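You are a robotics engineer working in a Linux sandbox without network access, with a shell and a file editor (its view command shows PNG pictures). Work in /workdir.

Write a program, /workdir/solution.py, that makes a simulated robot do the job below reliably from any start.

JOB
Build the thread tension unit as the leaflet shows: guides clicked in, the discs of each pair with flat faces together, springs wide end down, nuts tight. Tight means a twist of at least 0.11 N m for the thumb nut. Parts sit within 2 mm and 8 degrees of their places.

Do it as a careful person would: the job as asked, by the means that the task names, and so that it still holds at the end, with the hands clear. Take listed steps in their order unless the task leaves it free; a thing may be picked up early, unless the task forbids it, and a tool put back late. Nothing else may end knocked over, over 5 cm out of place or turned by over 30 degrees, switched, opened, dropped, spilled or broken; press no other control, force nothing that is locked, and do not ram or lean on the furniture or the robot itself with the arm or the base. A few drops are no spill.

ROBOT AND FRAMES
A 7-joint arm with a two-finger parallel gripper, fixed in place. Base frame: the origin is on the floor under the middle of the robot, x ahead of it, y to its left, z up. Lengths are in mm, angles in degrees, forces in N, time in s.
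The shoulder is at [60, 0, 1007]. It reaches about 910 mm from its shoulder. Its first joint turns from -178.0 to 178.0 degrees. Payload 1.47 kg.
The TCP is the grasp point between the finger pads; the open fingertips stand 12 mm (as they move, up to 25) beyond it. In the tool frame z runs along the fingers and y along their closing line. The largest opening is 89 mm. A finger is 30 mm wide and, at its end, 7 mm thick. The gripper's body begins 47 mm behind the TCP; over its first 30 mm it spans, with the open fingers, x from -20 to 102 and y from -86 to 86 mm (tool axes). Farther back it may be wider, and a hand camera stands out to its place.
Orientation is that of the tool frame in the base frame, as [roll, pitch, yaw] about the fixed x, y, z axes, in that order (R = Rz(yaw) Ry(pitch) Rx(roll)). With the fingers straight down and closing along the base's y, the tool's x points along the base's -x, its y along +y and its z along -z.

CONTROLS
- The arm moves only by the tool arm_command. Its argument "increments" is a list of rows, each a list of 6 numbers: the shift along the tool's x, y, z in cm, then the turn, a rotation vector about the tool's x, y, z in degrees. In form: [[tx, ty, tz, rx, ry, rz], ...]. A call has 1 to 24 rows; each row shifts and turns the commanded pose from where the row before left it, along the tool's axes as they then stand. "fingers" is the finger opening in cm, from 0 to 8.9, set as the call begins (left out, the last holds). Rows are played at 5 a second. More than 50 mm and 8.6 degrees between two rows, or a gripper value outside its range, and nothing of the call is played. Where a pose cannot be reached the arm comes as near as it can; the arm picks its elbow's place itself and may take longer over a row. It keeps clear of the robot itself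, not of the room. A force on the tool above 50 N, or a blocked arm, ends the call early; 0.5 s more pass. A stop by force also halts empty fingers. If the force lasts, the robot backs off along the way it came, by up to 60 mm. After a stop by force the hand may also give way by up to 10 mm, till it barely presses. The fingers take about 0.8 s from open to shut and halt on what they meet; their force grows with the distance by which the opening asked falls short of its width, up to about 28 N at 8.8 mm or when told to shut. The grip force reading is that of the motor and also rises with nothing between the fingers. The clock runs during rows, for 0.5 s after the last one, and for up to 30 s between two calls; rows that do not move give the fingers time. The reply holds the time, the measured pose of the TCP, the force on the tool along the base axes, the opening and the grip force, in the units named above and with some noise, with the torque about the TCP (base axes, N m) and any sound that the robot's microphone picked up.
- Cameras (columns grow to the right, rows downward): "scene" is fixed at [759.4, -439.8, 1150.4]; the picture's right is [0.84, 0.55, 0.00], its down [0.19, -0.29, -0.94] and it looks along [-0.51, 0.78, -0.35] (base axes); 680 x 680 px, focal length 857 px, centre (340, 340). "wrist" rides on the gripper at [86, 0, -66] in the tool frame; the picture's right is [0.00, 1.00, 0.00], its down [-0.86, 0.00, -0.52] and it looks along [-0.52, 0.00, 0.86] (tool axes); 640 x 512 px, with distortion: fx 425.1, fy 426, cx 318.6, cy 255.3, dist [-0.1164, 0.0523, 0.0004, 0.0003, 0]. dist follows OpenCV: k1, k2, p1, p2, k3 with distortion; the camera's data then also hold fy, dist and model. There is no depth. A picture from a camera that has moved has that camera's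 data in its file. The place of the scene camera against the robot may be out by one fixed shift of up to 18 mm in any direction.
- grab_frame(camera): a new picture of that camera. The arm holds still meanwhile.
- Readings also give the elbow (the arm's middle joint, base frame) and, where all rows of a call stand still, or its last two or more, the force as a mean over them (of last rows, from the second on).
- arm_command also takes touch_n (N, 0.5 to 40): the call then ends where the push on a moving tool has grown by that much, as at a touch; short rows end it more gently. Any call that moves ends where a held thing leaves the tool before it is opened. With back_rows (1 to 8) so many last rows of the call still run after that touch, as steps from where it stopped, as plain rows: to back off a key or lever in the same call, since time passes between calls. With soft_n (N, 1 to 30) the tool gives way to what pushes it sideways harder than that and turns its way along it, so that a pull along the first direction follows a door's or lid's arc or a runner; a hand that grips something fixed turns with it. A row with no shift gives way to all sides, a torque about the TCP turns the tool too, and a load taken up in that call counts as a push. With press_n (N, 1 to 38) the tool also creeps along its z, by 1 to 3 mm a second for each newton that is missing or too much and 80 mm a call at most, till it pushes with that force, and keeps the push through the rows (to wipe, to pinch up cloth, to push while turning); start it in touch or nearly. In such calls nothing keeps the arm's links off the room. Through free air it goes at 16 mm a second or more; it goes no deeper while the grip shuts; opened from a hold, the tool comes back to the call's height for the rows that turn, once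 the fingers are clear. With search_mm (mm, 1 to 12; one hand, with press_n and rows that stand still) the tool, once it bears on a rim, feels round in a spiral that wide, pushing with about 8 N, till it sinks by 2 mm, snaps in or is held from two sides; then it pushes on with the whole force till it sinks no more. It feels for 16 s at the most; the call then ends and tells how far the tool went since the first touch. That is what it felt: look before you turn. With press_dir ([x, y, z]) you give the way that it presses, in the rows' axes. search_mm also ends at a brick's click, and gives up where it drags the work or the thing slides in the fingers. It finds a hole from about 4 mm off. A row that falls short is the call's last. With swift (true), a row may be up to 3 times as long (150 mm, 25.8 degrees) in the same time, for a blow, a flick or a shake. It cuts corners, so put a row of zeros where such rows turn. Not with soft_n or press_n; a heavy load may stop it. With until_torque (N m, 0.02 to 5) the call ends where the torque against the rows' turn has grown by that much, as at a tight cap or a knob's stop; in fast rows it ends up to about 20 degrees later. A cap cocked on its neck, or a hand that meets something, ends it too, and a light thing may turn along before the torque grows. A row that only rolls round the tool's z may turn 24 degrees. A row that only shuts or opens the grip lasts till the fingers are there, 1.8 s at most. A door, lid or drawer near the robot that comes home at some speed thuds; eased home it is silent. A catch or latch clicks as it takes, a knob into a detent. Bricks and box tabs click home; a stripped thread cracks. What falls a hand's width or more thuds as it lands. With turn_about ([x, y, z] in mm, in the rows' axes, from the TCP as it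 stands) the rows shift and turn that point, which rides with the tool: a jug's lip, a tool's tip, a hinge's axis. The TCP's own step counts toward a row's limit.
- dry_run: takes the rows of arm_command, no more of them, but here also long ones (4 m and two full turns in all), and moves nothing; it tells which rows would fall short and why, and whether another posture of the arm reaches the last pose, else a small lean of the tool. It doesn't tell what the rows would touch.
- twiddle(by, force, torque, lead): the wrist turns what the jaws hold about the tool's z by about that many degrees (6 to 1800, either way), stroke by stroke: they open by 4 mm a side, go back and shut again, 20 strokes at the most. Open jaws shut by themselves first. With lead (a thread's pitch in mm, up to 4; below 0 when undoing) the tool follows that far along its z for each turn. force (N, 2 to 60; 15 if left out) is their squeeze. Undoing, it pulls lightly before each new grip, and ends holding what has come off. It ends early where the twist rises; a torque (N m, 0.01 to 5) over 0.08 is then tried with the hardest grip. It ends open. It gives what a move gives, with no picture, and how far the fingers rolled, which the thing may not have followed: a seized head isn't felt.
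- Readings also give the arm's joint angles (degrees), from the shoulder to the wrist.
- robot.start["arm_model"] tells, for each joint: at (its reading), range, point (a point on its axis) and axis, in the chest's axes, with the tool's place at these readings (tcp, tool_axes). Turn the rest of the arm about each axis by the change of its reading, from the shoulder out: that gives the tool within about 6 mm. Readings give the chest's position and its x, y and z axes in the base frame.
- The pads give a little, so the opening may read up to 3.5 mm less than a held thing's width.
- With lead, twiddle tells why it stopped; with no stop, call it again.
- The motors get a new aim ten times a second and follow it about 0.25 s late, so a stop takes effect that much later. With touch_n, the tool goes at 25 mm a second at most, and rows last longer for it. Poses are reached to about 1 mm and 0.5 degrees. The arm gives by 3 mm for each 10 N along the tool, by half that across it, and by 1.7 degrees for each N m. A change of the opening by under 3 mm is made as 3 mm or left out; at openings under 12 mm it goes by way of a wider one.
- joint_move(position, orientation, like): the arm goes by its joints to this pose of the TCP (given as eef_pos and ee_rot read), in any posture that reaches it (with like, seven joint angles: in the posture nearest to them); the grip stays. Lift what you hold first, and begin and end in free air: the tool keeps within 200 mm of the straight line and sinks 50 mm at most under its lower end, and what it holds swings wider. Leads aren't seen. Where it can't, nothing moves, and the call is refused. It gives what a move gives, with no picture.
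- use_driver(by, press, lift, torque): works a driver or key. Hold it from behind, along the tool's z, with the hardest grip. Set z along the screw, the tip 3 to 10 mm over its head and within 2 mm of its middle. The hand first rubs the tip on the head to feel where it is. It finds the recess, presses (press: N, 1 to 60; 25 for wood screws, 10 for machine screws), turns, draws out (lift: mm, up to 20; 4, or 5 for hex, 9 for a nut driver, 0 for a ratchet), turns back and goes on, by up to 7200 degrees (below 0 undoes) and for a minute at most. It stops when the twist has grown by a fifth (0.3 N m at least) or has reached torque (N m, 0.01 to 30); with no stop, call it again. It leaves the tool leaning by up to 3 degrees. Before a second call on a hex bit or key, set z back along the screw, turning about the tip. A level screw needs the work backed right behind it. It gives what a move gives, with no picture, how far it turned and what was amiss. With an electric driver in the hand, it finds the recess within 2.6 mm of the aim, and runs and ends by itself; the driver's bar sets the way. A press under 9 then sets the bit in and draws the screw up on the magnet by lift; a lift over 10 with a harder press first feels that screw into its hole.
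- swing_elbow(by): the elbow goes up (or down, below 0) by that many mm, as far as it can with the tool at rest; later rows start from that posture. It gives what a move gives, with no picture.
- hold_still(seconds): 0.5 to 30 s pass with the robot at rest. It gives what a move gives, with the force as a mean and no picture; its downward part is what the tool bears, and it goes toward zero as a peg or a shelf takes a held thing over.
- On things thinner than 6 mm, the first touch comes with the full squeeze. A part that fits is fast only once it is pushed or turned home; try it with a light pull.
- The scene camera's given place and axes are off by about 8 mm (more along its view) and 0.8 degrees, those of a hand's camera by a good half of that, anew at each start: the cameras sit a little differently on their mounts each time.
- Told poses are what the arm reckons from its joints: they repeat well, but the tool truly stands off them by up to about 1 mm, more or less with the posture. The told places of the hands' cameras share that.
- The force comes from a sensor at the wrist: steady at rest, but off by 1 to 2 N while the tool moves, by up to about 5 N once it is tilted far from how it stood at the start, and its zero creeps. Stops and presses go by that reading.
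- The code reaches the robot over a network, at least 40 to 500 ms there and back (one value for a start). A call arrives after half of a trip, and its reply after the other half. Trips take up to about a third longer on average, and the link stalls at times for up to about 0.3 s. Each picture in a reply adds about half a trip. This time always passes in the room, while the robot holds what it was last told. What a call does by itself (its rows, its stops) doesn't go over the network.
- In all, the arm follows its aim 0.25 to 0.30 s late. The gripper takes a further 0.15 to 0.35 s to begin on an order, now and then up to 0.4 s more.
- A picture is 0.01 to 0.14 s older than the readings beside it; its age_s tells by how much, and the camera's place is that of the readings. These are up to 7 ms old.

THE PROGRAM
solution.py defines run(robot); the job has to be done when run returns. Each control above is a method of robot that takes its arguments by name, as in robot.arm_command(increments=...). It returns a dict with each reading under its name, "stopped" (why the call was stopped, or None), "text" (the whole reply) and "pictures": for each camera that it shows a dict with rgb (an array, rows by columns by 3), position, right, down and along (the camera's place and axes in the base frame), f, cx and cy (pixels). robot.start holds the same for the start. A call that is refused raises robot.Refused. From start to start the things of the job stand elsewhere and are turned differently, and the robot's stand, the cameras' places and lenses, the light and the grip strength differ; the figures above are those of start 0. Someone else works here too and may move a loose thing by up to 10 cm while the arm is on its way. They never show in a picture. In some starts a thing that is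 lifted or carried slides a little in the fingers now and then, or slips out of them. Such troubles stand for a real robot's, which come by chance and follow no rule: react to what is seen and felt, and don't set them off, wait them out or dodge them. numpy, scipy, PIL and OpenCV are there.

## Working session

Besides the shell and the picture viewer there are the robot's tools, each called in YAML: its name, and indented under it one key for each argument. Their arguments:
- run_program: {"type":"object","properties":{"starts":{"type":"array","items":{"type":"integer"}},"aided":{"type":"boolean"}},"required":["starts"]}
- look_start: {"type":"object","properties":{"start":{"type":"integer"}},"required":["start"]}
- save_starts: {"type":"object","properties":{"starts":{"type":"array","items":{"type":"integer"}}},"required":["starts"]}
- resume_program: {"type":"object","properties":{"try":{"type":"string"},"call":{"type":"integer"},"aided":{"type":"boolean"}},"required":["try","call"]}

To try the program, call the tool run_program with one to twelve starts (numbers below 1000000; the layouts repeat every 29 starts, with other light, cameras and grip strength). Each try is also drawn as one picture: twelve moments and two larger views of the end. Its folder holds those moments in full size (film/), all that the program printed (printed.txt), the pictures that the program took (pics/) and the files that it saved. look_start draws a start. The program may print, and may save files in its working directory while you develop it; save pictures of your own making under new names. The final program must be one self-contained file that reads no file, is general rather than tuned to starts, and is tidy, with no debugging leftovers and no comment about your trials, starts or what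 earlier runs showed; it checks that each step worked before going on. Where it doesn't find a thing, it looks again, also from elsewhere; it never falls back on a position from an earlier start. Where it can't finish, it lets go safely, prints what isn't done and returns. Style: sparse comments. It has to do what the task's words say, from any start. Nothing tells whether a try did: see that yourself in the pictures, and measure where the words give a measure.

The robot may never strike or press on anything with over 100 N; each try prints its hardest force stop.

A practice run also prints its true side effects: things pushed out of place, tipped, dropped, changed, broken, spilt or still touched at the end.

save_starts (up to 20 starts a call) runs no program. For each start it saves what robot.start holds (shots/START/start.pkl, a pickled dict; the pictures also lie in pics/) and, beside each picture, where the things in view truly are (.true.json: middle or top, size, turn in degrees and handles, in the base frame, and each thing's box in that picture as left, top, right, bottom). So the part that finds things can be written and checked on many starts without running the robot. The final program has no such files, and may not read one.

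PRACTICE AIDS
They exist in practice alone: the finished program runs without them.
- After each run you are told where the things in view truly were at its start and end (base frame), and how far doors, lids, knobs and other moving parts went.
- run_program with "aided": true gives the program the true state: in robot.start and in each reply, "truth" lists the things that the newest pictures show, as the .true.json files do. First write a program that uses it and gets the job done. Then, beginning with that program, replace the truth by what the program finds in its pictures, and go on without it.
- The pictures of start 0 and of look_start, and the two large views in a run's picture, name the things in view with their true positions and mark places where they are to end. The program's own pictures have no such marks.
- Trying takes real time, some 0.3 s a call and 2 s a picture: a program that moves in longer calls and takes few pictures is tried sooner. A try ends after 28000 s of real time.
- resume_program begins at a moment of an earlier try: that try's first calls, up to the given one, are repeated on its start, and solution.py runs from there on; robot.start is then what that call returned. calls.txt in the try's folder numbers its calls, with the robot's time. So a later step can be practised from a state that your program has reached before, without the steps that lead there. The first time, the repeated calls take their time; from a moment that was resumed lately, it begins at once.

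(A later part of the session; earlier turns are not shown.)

```bash
cd /workdir && sed -n 1121,1713p solution.py
```

```text
    tilts, offsets = (0, 15, -15, 30, -30, 45, 55), (0, 5, -5, 10, -10, 13, -13)
    ways = [Pinch(height, width, width + room, turn, tilt, across, float(kind is GUIDE))
            for (height, width, turn), tilt, across, room in product(holds, tilts, offsets, (12, 5))]
    ways = sorted((pinch for pinch in ways if pinch.depth(part) > (3 if pinch.tilt else 0.5)), key=cost)
    if kind is GUIDE:
        return BY_THE_HEAD if abs(part.x[3]) < 8 else [], ways
    return [pinch for pinch in ways if not pinch.lack(part)], [pinch for pinch in ways if pinch.lack(part)]


# ---------------------------------------------------------------- finding things

SWEEPS = (((-36, 0, 36), 450.0), ((-45, -15, 15, 45), 370.0))


def apart(a, b):
    return float(np.hypot(a[0] - b[0], a[1] - b[1]))


class Bench:
    """What stands on and round the bench, and the looking that finds it. 'sighted' holds places of loose guides."""

    def __init__(self, robot):
        self.robot = robot
        self.arm = Arm(robot, self.obstacles)
        wrist = robot.start['pictures']['wrist']
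        self.mount = Mount(self.arm.R.T @ (wrist['position'] - self.arm.p), self.arm.R.T @ camera_axes(wrist))
        self.azimuth = self.mat = self.block = None
        self.scenery, self.leaflet, self.boards, self.sighted = [], [], [], []

    def fixtures(self):
        return self.boards + [self.block] if self.block else []

    def boxes(self):
        return self.leaflet + [box for thing in self.fixtures() for box in thing.boxes()]

    def obstacles(self):
        column = upright_box(self.arm.chain.shoulder, 0, 150, 150, 950)
        guides = [upright_box(place, 0, 26, 26, TABLE + 15) for place in self.sighted]
        return [column] + self.scenery + self.boxes() + guides

    def hidden(self, point, hand):
        """Whether something stands between a part at this point and the camera on the hand."""
        ray = point + unit(hand.p + hand.R @ self.mount.p - point) * np.arange(16, 90, 4)[:, None]
        return box_distance(ray, self.boxes()).min() < 7

    def look(self):
        picture = self.robot.grab_frame(camera='wrist')['pictures']['wrist']
        return View(picture, self.arm.p, self.arm.R, self.mount, self.arm.opening)

    def look_at(self, point, distance=170.0, side=0.0, opening=89, slant=False):
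        """A picture of a point, from about this far, this much round from the robot's side, from above or aslant."""
        goals, tilts = [], (0, -10, 8) if slant else (25, 40, 5)
        for farther, turn, tilt in product((0, 60, 140), (0, 45, -45, 90, -90, 135, -135, 180), tilts):
            yaw = self.arm.azimuth(point) + side + turn
            offset = self.mount.p + self.mount.R @ [0, -0.05, 1] * (distance + farther)
            goals.append(Hand(point - hand_axes(yaw, tilt) @ offset, yaw, tilt, opening))
        self.arm.travel(sorted(goals, key=lambda goal: self.hidden(point, goal)), clearance=15)
        return self.look()

    def survey(self, turns, reach):
        views = []
        for yaw in self.azimuth + np.array(turns):
            with suppress(NoWay):
                self.arm.travel([Hand(self.arm.chain.shoulder + r * heading(yaw) + 83 * UP, yaw, 35, 89)
                                 for r in (reach, reach - 40, reach - 80)])
                views.append(self.look())
        return views

    def face_the_mat(self):
        """Finds the way to the mat with the scene camera, or else by turning to what the wrist camera sees of it."""
        plan, glances = Plan(np.zeros(2), 900, 6.0), []

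        def direction(views):
            tone, seen = plan.lay(views, TABLE)
            green = (greenness(tone) > 0.5) & seen
            return self.arm.azimuth(plan.points[green].mean(0)) if green.sum() > 200 else None

        for _ in range(3):
            picture = self.robot.grab_frame(camera='scene')['pictures']['scene']
            fixed = Mount(np.zeros(3), np.eye(3))
            self.azimuth = direction([View(picture, np.array(picture['position']), camera_axes(picture), fixed)])
            if self.azimuth is not None:
                break
            glances.append(self.look())
            self.azimuth = direction(glances)
            self.arm.straighten(self.azimuth)
        if self.azimuth is None:
            raise Trouble('the mat is not in sight')
        far = self.arm.chain.shoulder + 1050 * heading(self.azimuth)
        self.scenery = [upright_box(far, self.azimuth, 1000, 2000, 1040)]
        self.arm.straighten()

    def map_out(self, views):
        """Finds the furniture and the boards in pictures of the whole bench, and gives the block as they show it."""
        shoulder = self.arm.chain.shoulder
        plan = Plan(shoulder + 450 * heading(self.azimuth), 600, 3.0)
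        tone, seen = plan.lay(views, TABLE, 30)
        self.mat = find_mat(plan, tone, seen, shoulder)
        self.azimuth = self.arm.azimuth(self.mat.centre)
        self.leaflet = find_leaflet(plan, tone, seen, self.mat)
        self.scenery = find_surroundings(plan, tone, seen, self.mat)
        allowed = plan.near([self.mat], 10) & ~plan.near(self.leaflet[:2], 20)
        first = Board.find(plan, views, allowed)
        self.boards = [first, Board.find(plan, views, allowed & ~plan.near(first.boxes(), 40))]
        return Block.find(plan, views, allowed)

    def calibrate(self, overview):
        """Finds how the wrist camera truly sits, from pictures of the block taken all round it."""
        block, told, views = self.block, self.mount, [overview]
        azimuth = self.arm.azimuth(block.middle)
        for along, turn, tilt, z in ((0, 0, 10, 930), (50, -30, 20, 875), (-50, -75, 0, 870), (50, -160, 0, 870),
                                     (-30, -20, -25, 885), (50, 75, 0, 870), (-50, 150, 0, 870), (0, 100, 25, 875)):
            with suppress(NoWay):
                self.arm.travel([Hand(block.at(along, 0, z + higher), azimuth + turn * share, tilt * share, 89)
                                 for higher in (0, 40) for share in (1, 0.8, 0.6)], clearance=15)
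                views.append(self.look())
        if len(views) < 5:
            raise Trouble('there is no room to look at the block')

        def stage(x):
            for view in views:
                view.mount = told.changed(x[3:])

        guesses = [[*block.x[:2], block.yaw + turn + more] + [0] * 7 for turn in (0, 180) for more in (-1.5, 0, 1.5)]
        fit = fit_outline(views, block.edges, lambda x, view: block.pose([*x[:3], 0]), guesses, 50,
                          [20, 20, 5, 5, 5, 5, 0.3, 0.3, 0.3, 0.1], stage)
        if fit.support < 0.6:
            raise Trouble('the block does not look as it should')
        block.x[:3], self.mount = fit.x[:3], told.changed(fit.x[3:])

    def locate(self, fixture, opening=89):
        """Takes a good look at a fixture, which may be a hand's width from where it was thought to be."""
        plan = Plan(fixture.x, 260, 2.5)
        for side in (0, 60, -60):
            with suppress(Trouble):
                view = self.look_at(fixture.middle, 270, side, opening)
                found = fixture.find(plan, [view], np.linalg.norm(plan.points - plan.centre, axis=2) < 125)
                fixture.x[:3] = *found.x[:2], found.yaw + 180 * (abs(wrap(found.yaw - fixture.yaw)) > 90)
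                if fixture.read(view) if isinstance(fixture, Board) and not fixture.parts else fixture.refit(view):
                    return
        raise Trouble(f'the {fixture.NAME} does not look as it should')

    def get_bearings(self):
        self.face_the_mat()
        for sweeps in (SWEEPS[:1], SWEEPS[::-1], SWEEPS):
            views = [view for sweep in sweeps for view in self.survey(*sweep)]
            try:
                self.block = self.map_out(views)
                self.calibrate(min(views, key=lambda view: apart(view.eye, self.block.x)))
                for view in views:
                    view.mount = self.mount
                self.map_out(views)
                for board in self.boards:
                    self.locate(board)
                self.sighted = self.candidates(GUIDE, views, self.mat.centre, 480, 0.15)[:3]
                return
            except Trouble as trouble:
                reason = trouble
        raise reason

    def candidates(self, kind, views, centre, half, least=0.06):
        """Places on the mat, the boards and the block where a loose part of this kind seems to lie, likeliest first."""
        plan, found = Plan(centre, half, 2.0), []
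        nearest = min(self.fixtures(), key=lambda thing: apart(thing.x, centre))
        floors = [(plan.near([self.mat], 25), TABLE + nearest.x[3] / 2)]
        floors += [(plan.near(thing.boxes()[:1], 1), thing.middle[2]) for thing in self.fixtures()]
        for cells, z in floors:
            tone, seen = plan.lay(views, z + min(kind.height, 14) / 2, 8, self.boxes())
            if (cells & seen).any():
                contrast = np.linalg.norm((tone - np.median(tone[cells & seen], 0)) * [0.5, 1, 1], axis=2)
                image = likeness(kind, tone) * ramp(contrast, 0.05, 0.2) * seen
                image *= ramp(tone[..., 0], 0, 0.6) if kind is GUIDE else 1
                found += [(worth, place + z * UP)
                          for worth, place in spots(plan, image, max(kind.width, 17), cells & seen, least)]
        return [place for _, place in sorted(found, key=lambda spot: -spot[0])]

    @staticmethod
    def recognise(kind, views, place):
        """The loose part on the floor at about this place, or None."""
        part, found = Loose(kind, place[2]), []
        for rise in kind.rests:
            lying = abs(rise) < 90
            guesses = [[*place[:2], yaw, rise] for yaw in range(0, 360, 15 if lying else 360)]
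            spread = [20, 20, 20, 3] if lying else [20, 20, 0.01, 0.01]
            fit = fit_outline(views, kind.edges, part.pose, guesses, 24, spread)
            shown = fit.count / len(views) / len(kind.edges(UP * 200))
            if fit.support > 0.5 and shown > 0.6 and colour_share(kind, views[0], *part.pose(fit.x)) > 0.4:
                coils = sum(coil_match(view, *part.pose(fit.x)) for view in views)
                found.append((coils if kind is SPRING else fit.support ** 3 * fit.count, replace(part, x=fit.x)))
        return max(found, key=lambda pair: pair[0])[1] if found else None

    def note_guides(self, view, part):
        """Keeps track of the guides that lie round the one that is to be taken."""
        others = self.candidates(GUIDE, [view], part.x, 90, 0.15)
        self.sighted = [place for place in self.sighted if all(apart(place, other) > 20 for other in others)]
        self.sighted = [place for place in self.sighted + others if apart(place, part.x) > 13]

    def search_near(self, kind, hint, side, tried):
        slant = kind is not GUIDE
        view = self.look_at(np.r_[hint[:2], TABLE + 7], side=side, slant=slant)
        self.sighted = [place for place in self.sighted if apart(place, hint) > 30]
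        for place in sorted(self.candidates(kind, [view], hint, 130)[:4], key=lambda place: apart(place, hint)):
            if any(apart(place, other) < 12 for other in tried):
                continue
            tried.append(place)
            if apart(place, hint) > 45 or self.hidden(place + 7 * UP, view):
                view = self.look_at(place + 7 * UP, side=side, slant=slant)
            part = self.recognise(kind, [view], place)
            if part and kind is GUIDE:
                self.note_guides(view, part)
            elif part:
                other_side = hand_angles(view.R)[0] - self.arm.azimuth(place) + 90
                views = [view, self.look_at(part.centre, side=other_side, slant=True)]
                part = self.recognise(kind, views, np.r_[part.x[:2], place[2]])
            if part:
                return part
        return None

    def seek(self, kind, hints):
        """Finds a loose part: near the hints first, then all over the bench."""
        for sweep, side in ((None, 0), (SWEEPS[1], 0), (SWEEPS[0], 60)):
            if sweep:
                hints = self.candidates(kind, self.survey(*sweep), self.mat.centre, 480)[:4]
            tried = []
            for hint in hints:
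                with suppress(NoWay):
                    part = self.search_near(kind, hint, side, tried)
                    if part:
                        return part
        raise Missing(f'a {kind.name} is not to be found')

    def free_places(self):
        """Places on the mat with room round them and at a handy distance, the best first."""
        cells = Plan(self.mat.centre, 380, 20.0).points.reshape(-1, 3)
        cells = cells[(np.abs((cells - self.mat.centre) @ self.mat.axes)[:, :2] < self.mat.half[:2] - 50).all(1)]
        reach = np.linalg.norm((cells - self.arm.chain.shoulder)[:, :2], axis=1)
        worth = np.minimum(box_distance(cells + (TABLE + 10) * UP, self.obstacles()), 80) - 0.15 * np.abs(reach - 500)
        places = []
        for cell in cells[np.argsort(-worth)[:150]]:
            if all(apart(cell, place) > 35 for place in places):
                places.append(cell)
        return places


# ---------------------------------------------------------------- the job

LEANS = (0, 10, -10)
PROBES = ((0, 0), (2.5, 0), (-2.5, 0), (0, 2), (0, -2), (5, 0), (-5, 0))


class Job:
    """The part for the present step is 'held', or 'placed', or lies loose near the 'hints', or is still on its peg."""

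    def __init__(self, robot):
        self.robot = robot
        self.bench = Bench(robot)
        self.arm = self.bench.arm
        self.steps = list(product((GUIDE, *STACK), (1, -1)))
        self.held, self.placed, self.hints = None, False, []

    def come_over(self, goals, lift):
        """Takes the hand over the best of these poses: upright, with room round it and little turn of the wrist."""
        arm, boxes = self.arm, self.bench.obstacles()

        def cost(goal):
            return abs(wrap(goal.yaw - arm.azimuth(goal.p))) / 60 + abs(goal.tilt) - min(arm.room(goal, boxes), 12)

        goals = sorted(goals, key=cost)
        return goals[arm.travel(goals, lift)]

    def check_place(self, fixture, view):
        if not fixture.refit(view):
            self.bench.locate(fixture, None if self.held else 89)
            raise Trouble(f'the {fixture.NAME} was not where it had been')

    def grip(self, kind, width, middle, axis):
        """Shuts the fingers on a part whose pose is known."""
        arm = self.arm
        if abs(arm.fingers(0) - width) > 3:
            arm.fingers(width + 8)
            raise Trouble(f'the fingers missed the {kind.name}')
        self.held = Held(kind, (middle - arm.p) @ arm.R * [1, 0, 1], axis @ arm.R)

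    def let_go(self):
        self.arm.fingers(max(self.arm.opening, self.held.kind.width) + 9)
        self.held = None

    @property
    def has_slipped(self):
        return self.held is not None and self.arm.opening < 1.5

    def take_from_peg(self, kind, board, peg):
        arm = self.arm

        def hand(yaw, tilt):
            R = hand_axes(yaw, tilt)
            tips = board.foot(peg, kind) + (15 * abs(R[2, 0]) - kind.grip) * UP
            return Hand(tips - fingertip(kind.width) * R[:, 2], yaw, tilt, kind.width + 10)

        board.parts[peg] = None
        try:
            way = self.come_over([hand(board.yaw + turn, tilt) for turn in range(0, 360, 30) for tilt in LEANS], 36)
        finally:
            board.parts[peg] = kind
        self.check_place(board, self.bench.look())
        place = hand(way.yaw, way.tilt).p
        arm.move(place + (kind.height + kind.grip + 3) * UP, rest=2)
        board.parts[peg], self.hints = None, [place]
        if arm.feel(place, 5, step=3) and arm.p[2] > place[2] + 3:
            raise Trouble(f'the fingers cannot get down to the {kind.name}')
        self.grip(kind, kind.width, board.foot(peg, kind) + kind.height / 2 * UP, UP)
        arm.move(arm.aim + 12 * UP, step=4)
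        arm.move(arm.aim + 28 * UP)

    def reach_for(self, part, ways):
        return ways[self.arm.travel([pinch.hand(part) for pinch in ways], 30, 5 if part.kind is GUIDE else 3)]

    def take_loose(self, kind):
        arm = self.arm
        part = self.bench.seek(kind, self.hints or self.bench.sighted[:2])
        self.hints = [part.centre]
        if abs(part.x[3]) < 8:
            part.x[3] = 0
        direct, others = pinches(part, arm.azimuth(part.centre))
        try:
            pinch = self.reach_for(part, direct)
        except NoWay:
            pinch = self.reach_for(part, others)
        if not self.bench.hidden(part.centre, arm.hand):
            fit = fit_outline([self.bench.look()], kind.edges, part.pose, [part.x], 14, [3, 3, 3, 0.01])
            if fit.support < 0.45:
                raise Trouble(f'the {kind.name} is no longer where it was')
            part.x = fit.x
        hand = pinch.hand(part)
        arm.move(hand.p + 7 * UP, hand.R, rest=2)
        if arm.feel(hand.p - (0 if pinch.gap else 2) * UP, 4) and arm.p[2] > hand.p[2] + 4.5:
            raise Trouble(f'the fingers cannot get down to the {kind.name}')
        self.grip(kind, pinch.width, part.centre, part.pose(part.x)[1][:, 2])
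        self.held.ready = pinch in direct
        arm.move(arm.aim + 35 * UP)

    def fetch(self, kind):
        """Takes a part from a peg, unless one is astray; that one may have fallen onto a peg again."""
        pegs = [(board, peg) for board in self.bench.boards for peg in board.parts]
        for (board, peg), hint in product(pegs, [] if kind is GUIDE else self.hints):
            foot = board.foot(peg, kind)
            bare_and_near = not board.parts[peg] and apart(foot, hint) < 15
            if bare_and_near and sits(kind, self.bench.look_at(foot, slant=True), foot):
                return self.take_from_peg(kind, board, peg)
        for board, peg in pegs:
            if board.parts[peg] is kind and not self.hints:
                return self.take_from_peg(kind, board, peg)
        return self.take_loose(kind)

    def ways_to_lay(self):
        """The held part and the hand at free places: a guide with its head to the robot, others most upright."""
        arm, held = self.arm, self.held

        def cost(tilt):
            rise = held.over((0, 0), 0, tilt)[0].x[3]
            return abs(rise - (0 if held.kind is GUIDE else 90)) + abs(tilt) / 10

        def handy(part):
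            lying = (replace(part, x=np.array([*part.x[:2], part.x[2] + off, 0])) for off in (-10, 10))
            return all(arm.can_reach(BY_THE_HEAD[0].hand(guide), 30, 15) for guide in lying)

        tilts = sorted(range(-35, 56, 5), key=cost)[:3]
        places = [place for place in self.bench.free_places() if apart(place, arm.p) > 30]
        for tilt, place, turn in product(tilts, places, (0, 35, -35, 65, -65, 90, -90)):
            part, hand = held.over(place, arm.azimuth(place) + 180 + turn - held.over((0, 0), 0, tilt)[0].x[2], tilt)
            if arm.can_reach(hand, 30, 10) and (held.kind is not GUIDE or handy(part)):
                yield part, hand

    def lay_out(self):
        """Puts the held part down, to take it anew."""
        arm, ways = self.arm, list(islice(self.ways_to_lay(), 6))
        part, hand = ways[arm.travel([hand for _, hand in ways], lift=30, rest=0)]
        self.hints = [part.centre]
        arm.move(hand.p + 8 * UP, rest=1)
        arm.feel(hand.p, 3)
        self.let_go()
        arm.move(arm.aim + 35 * UP)

    def lower_onto(self, hand, enough, force):
        """Feels the held part into its hole or onto its post, from the hand's pose at which the two first meet."""
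        arm, R = self.arm, hand.R
        for x, y in PROBES:
            spot = hand.p + turned([0, 0, hand.yaw]) @ [x, y, 0]
            arm.move(spot + 2.5 * UP, R, rest=3)
            if apart(arm.p, spot) > 0.5:
                arm.move(spot + 6 * UP)
                arm.move(spot + 2.5 * UP, rest=3)
            for radius in (0, 0.9, 1.6):
                if radius:
                    centre = np.r_[spot[:2], arm.p[2] - 1.4]
                    arm.send([(centre + radius * heading(angle), R) for angle in range(0, 451, 45)] + [(centre, R)], 1)
                    if arm.p[2] > centre[2] + 0.7:
                        continue
                arm.feel(spot - (enough + 1.2) * UP, force, step=0.8)
                if hand.p[2] - arm.p[2] > enough:
                    return
            arm.move(np.r_[arm.aim[:2], max(arm.p[2], hand.p[2]) + 4])
        self.held.ready = False
        raise Trouble(f'the {self.held.kind.name} does not go on')

    def line_up(self, foot, yaws, lift):
        """Brings the held part upright over its place, has a last look at both, and gives the hand's yaw."""
        goals = [self.held.upright(foot, yaw) for yaw in yaws]
        goals = [goal for goal in goals if self.arm.room(replace(goal, opening=self.held.kind.width + 9)) > 5]
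        yaw = self.come_over(goals, lift).yaw
        if self.has_slipped:
            raise Trouble('the part has slipped out')
        view = self.bench.look()
        self.check_place(self.bench.block, view)
        if self.held.measure(view):
            raise Trouble('the part has slid in the fingers')
        return yaw

    def set_in_hole(self, side):
        arm, block = self.arm, self.bench.block
        yaw = self.line_up(block.hole(side, PLATE + 2), range(0, 360, 15), 28)
        self.lower_onto(self.held.upright(block.hole(side), yaw), 1.6, 4)
        self.let_go()
        self.placed = True
        arm.move(arm.aim + 35 * UP)

    def set_on_post(self, side):
        arm, block, held, kind = self.arm, self.bench.block, self.held, self.held.kind

        def lowest():
            return PLATE + max(kind.seat + 2, kind.tips + held.overhang(held.tilt) - kind.height / 2)

        def spares_neighbours(yaw):
            neighbours = [box for box in block.boxes()[1:] if apart(box.centre, block.post(side)) > 1]
            hand = replace(held.upright(block.post(side, lowest()), yaw), opening=kind.width + 9)
            return arm.room(hand, neighbours) > 10

        yaws = filter(spares_neighbours, block.yaw + np.arange(0, 360, 15))
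        yaw = self.line_up(block.post(side, lowest() + 10), yaws, POST_TOP + 14 - lowest())
        self.lower_onto(held.upright(block.post(side), yaw), {LOWER: 7, NUT: 3}.get(kind, 4), 5.5)
        bottom = held.upright(block.post(side, THREAD if kind is NUT else lowest()), yaw).p[2]
        for _ in range(3):
            if not arm.feel(np.r_[arm.aim[:2], bottom], 6, step=2.5) or arm.p[2] < bottom + 3:
                break
            arm.send([], rest=3)
        self.let_go()
        self.placed = True
        arm.move(np.r_[arm.aim[:2], POST_TOP + 45], rest=2)

    def touch_top(self, top, opening):
        """Feels with the fingertips how much higher than this point a part stands; None if there is none."""
        arm, yaw = self.arm, self.bench.block.yaw
        there = top + fingertip(opening) * UP
        self.come_over([Hand(there + 12 * UP, yaw + turn, 0, opening) for turn in range(0, 360, 30)], 24)
        return arm.p[2] - there[2] if arm.feel(there - 6 * UP, 4) else None

    def click(self, side):
        """Presses a guide home; False if there is none in the hole."""
        arm, block = self.arm, self.bench.block
        top = block.hole(side, PLATE + GUIDE.seat + GUIDE.height)
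        pressed_before = side in block.guides
        block.guides.add(side)
        before = self.touch_top(top, 0)
        if before is None or before > 6:
            block.guides.remove(side)
            return False
        for force in (15, 26, 38):
            if 'snap' in arm.sounds:
                break
            arm.send([], rest=6, press_n=force)
        arm.move(np.r_[arm.p[:2], top[2] + fingertip(0) + 6], rest=2)
        arm.feel(arm.aim - 9 * UP, 4)
        after = arm.p[2] - top[2] - fingertip(0)
        arm.move(arm.aim + 30 * UP)
        if after > (2.5 if 'snap' in arm.sounds or after < before - 0.8 or pressed_before else 0.7):
            raise Trouble('a guide does not click in')
        if len(block.guides) == 2:
            self.bench.sighted = []
        return True

    def screw(self, side):
        """Turns the nut that rests on the post till it is tight, in short strokes where there is little room.

        False if there is no nut.
        """
        arm = self.arm
        there = self.bench.block.post(side, THREAD + 2 + fingertip(NUT.width))
        hands = {yaw: Hand(there, yaw, 0, NUT.width + 10) for yaw in range(0, 360, 15)}
        free = {yaw for yaw, hand in hands.items() if arm.room(hand.raised(-6)) > 3}
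        start = self.come_over([hands[yaw] for yaw in free if all((yaw + turn) % 360 in free
                                                                  for turn in range(-75, 46, 15))], 20)
        arm.feel(there, 5, step=3)
        if abs(arm.fingers(0) - NUT.width) > 3:
            arm.fingers(start.opening)
            return False
        stroke = 1800 if len(free) == len(hands) else 60
        for _ in range(9000 // stroke):
            arm.take(self.robot.twiddle(by=stroke, force=15, torque=0.16, lead=2.0), anew=True)
            if 'torque' in str(arm.reply['stopped']):
                arm.move(np.r_[arm.aim[:2], POST_TOP + 45], rest=2)
                return True
            if stroke < 360:
                arm.move(np.r_[there[:2], arm.p[2]], start.R)
        raise Trouble('a nut does not get tight')

    def see_home(self, kind, side):
        """Checks a part on its post by eye, from two sides, and else by pushing it down; False if it is not there."""
        bench, block, seat = self.bench, self.bench.block, PLATE + kind.seat

        def shows(view):
            block.refit(view)
            return sits(kind, view, block.post(side, seat))

        if not (shows(bench.look()) or shows(bench.look_at(block.post(side, seat), side=90, slant=True))):
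            high = self.touch_top(block.post(side, seat + kind.height), 9)
            self.arm.move(np.r_[self.arm.aim[:2], POST_TOP + 45], rest=2)
            if high is not None and high > 2.5:
                raise Trouble(f'a {kind.name} does not go down its post')
            if (high is None or high < -1.3) and not shows(bench.look()):
                return False
        block.stacks[side].append(kind)
        return True

    def finish(self, kind, side):
        if kind is GUIDE:
            return self.click(side)
        return (kind is not NUT or self.screw(side)) and self.see_home(kind, side)

    def get_clear(self):
        with suppress(Trouble):
            self.arm.send([], rest=3)
            if self.arm.p[2] < 900:
                self.arm.move(self.arm.aim + 30 * UP, step=15, rest=2)

    def fit(self, kind, side):
        """Fetches a part, sets it on and sees it home, taking the work up again wherever it went wrong."""
        self.hints, self.placed, self.arm.sounds = [], kind is GUIDE and side in self.bench.block.guides, ''
        reason = f'the {kind.name} does not stay in its place'
        for _ in range(12):
            try:
                if not (self.placed or self.held):
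                    self.fetch(kind)
                if self.held and not self.held.ready:
                    self.lay_out()
                    continue
                if self.held:
                    (self.set_in_hole if kind is GUIDE else self.set_on_post)(side)
                if self.finish(kind, side):
                    return
                self.hints, self.placed = [self.arm.p], False
            except Missing:
                raise
            except Trouble as trouble:
                reason = trouble
            self.get_clear()
            if self.has_slipped:
                self.held, self.hints = None, [self.arm.p]
                self.placed = kind is not GUIDE and apart(self.arm.p, self.bench.block.post(side)) < 12
        raise Trouble(reason)

    def build(self):
        self.bench.get_bearings()
        while self.steps:
            self.fit(*self.steps[0])
            self.steps.pop(0)
            if 'pop' in self.arm.sounds:
                for side in sorted(self.bench.block.guides):
                    self.fit(GUIDE, side)

    def withdraw(self):
        """Puts down what is still held and takes the hand clear."""
        arm = self.arm
        self.get_clear()
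        if self.held and not self.has_slipped:
            with suppress(Trouble):
                self.lay_out()
        with suppress(Trouble):
            if self.held and not self.has_slipped:
                arm.feel(np.r_[arm.aim[:2], TABLE], 3)
                self.let_go()
                self.get_clear()
            arm.travel([arm.hand.raised(z - arm.aim[2]) for z in (960, 930, 900) if z > arm.aim[2]])


def run(robot):
    job = Job(robot)
    try:
        job.build()
    except (Trouble, robot.Refused) as trouble:
        print(f'Stopped: {trouble}.')
        print('Not done:', ', '.join(kind.name for kind, _ in job.steps))
    with suppress(robot.Refused):
        job.withdraw()
```

```bash
cd /workdir && cp solution.py dev/final_clean_v1.py
```

```text
(no output)
```

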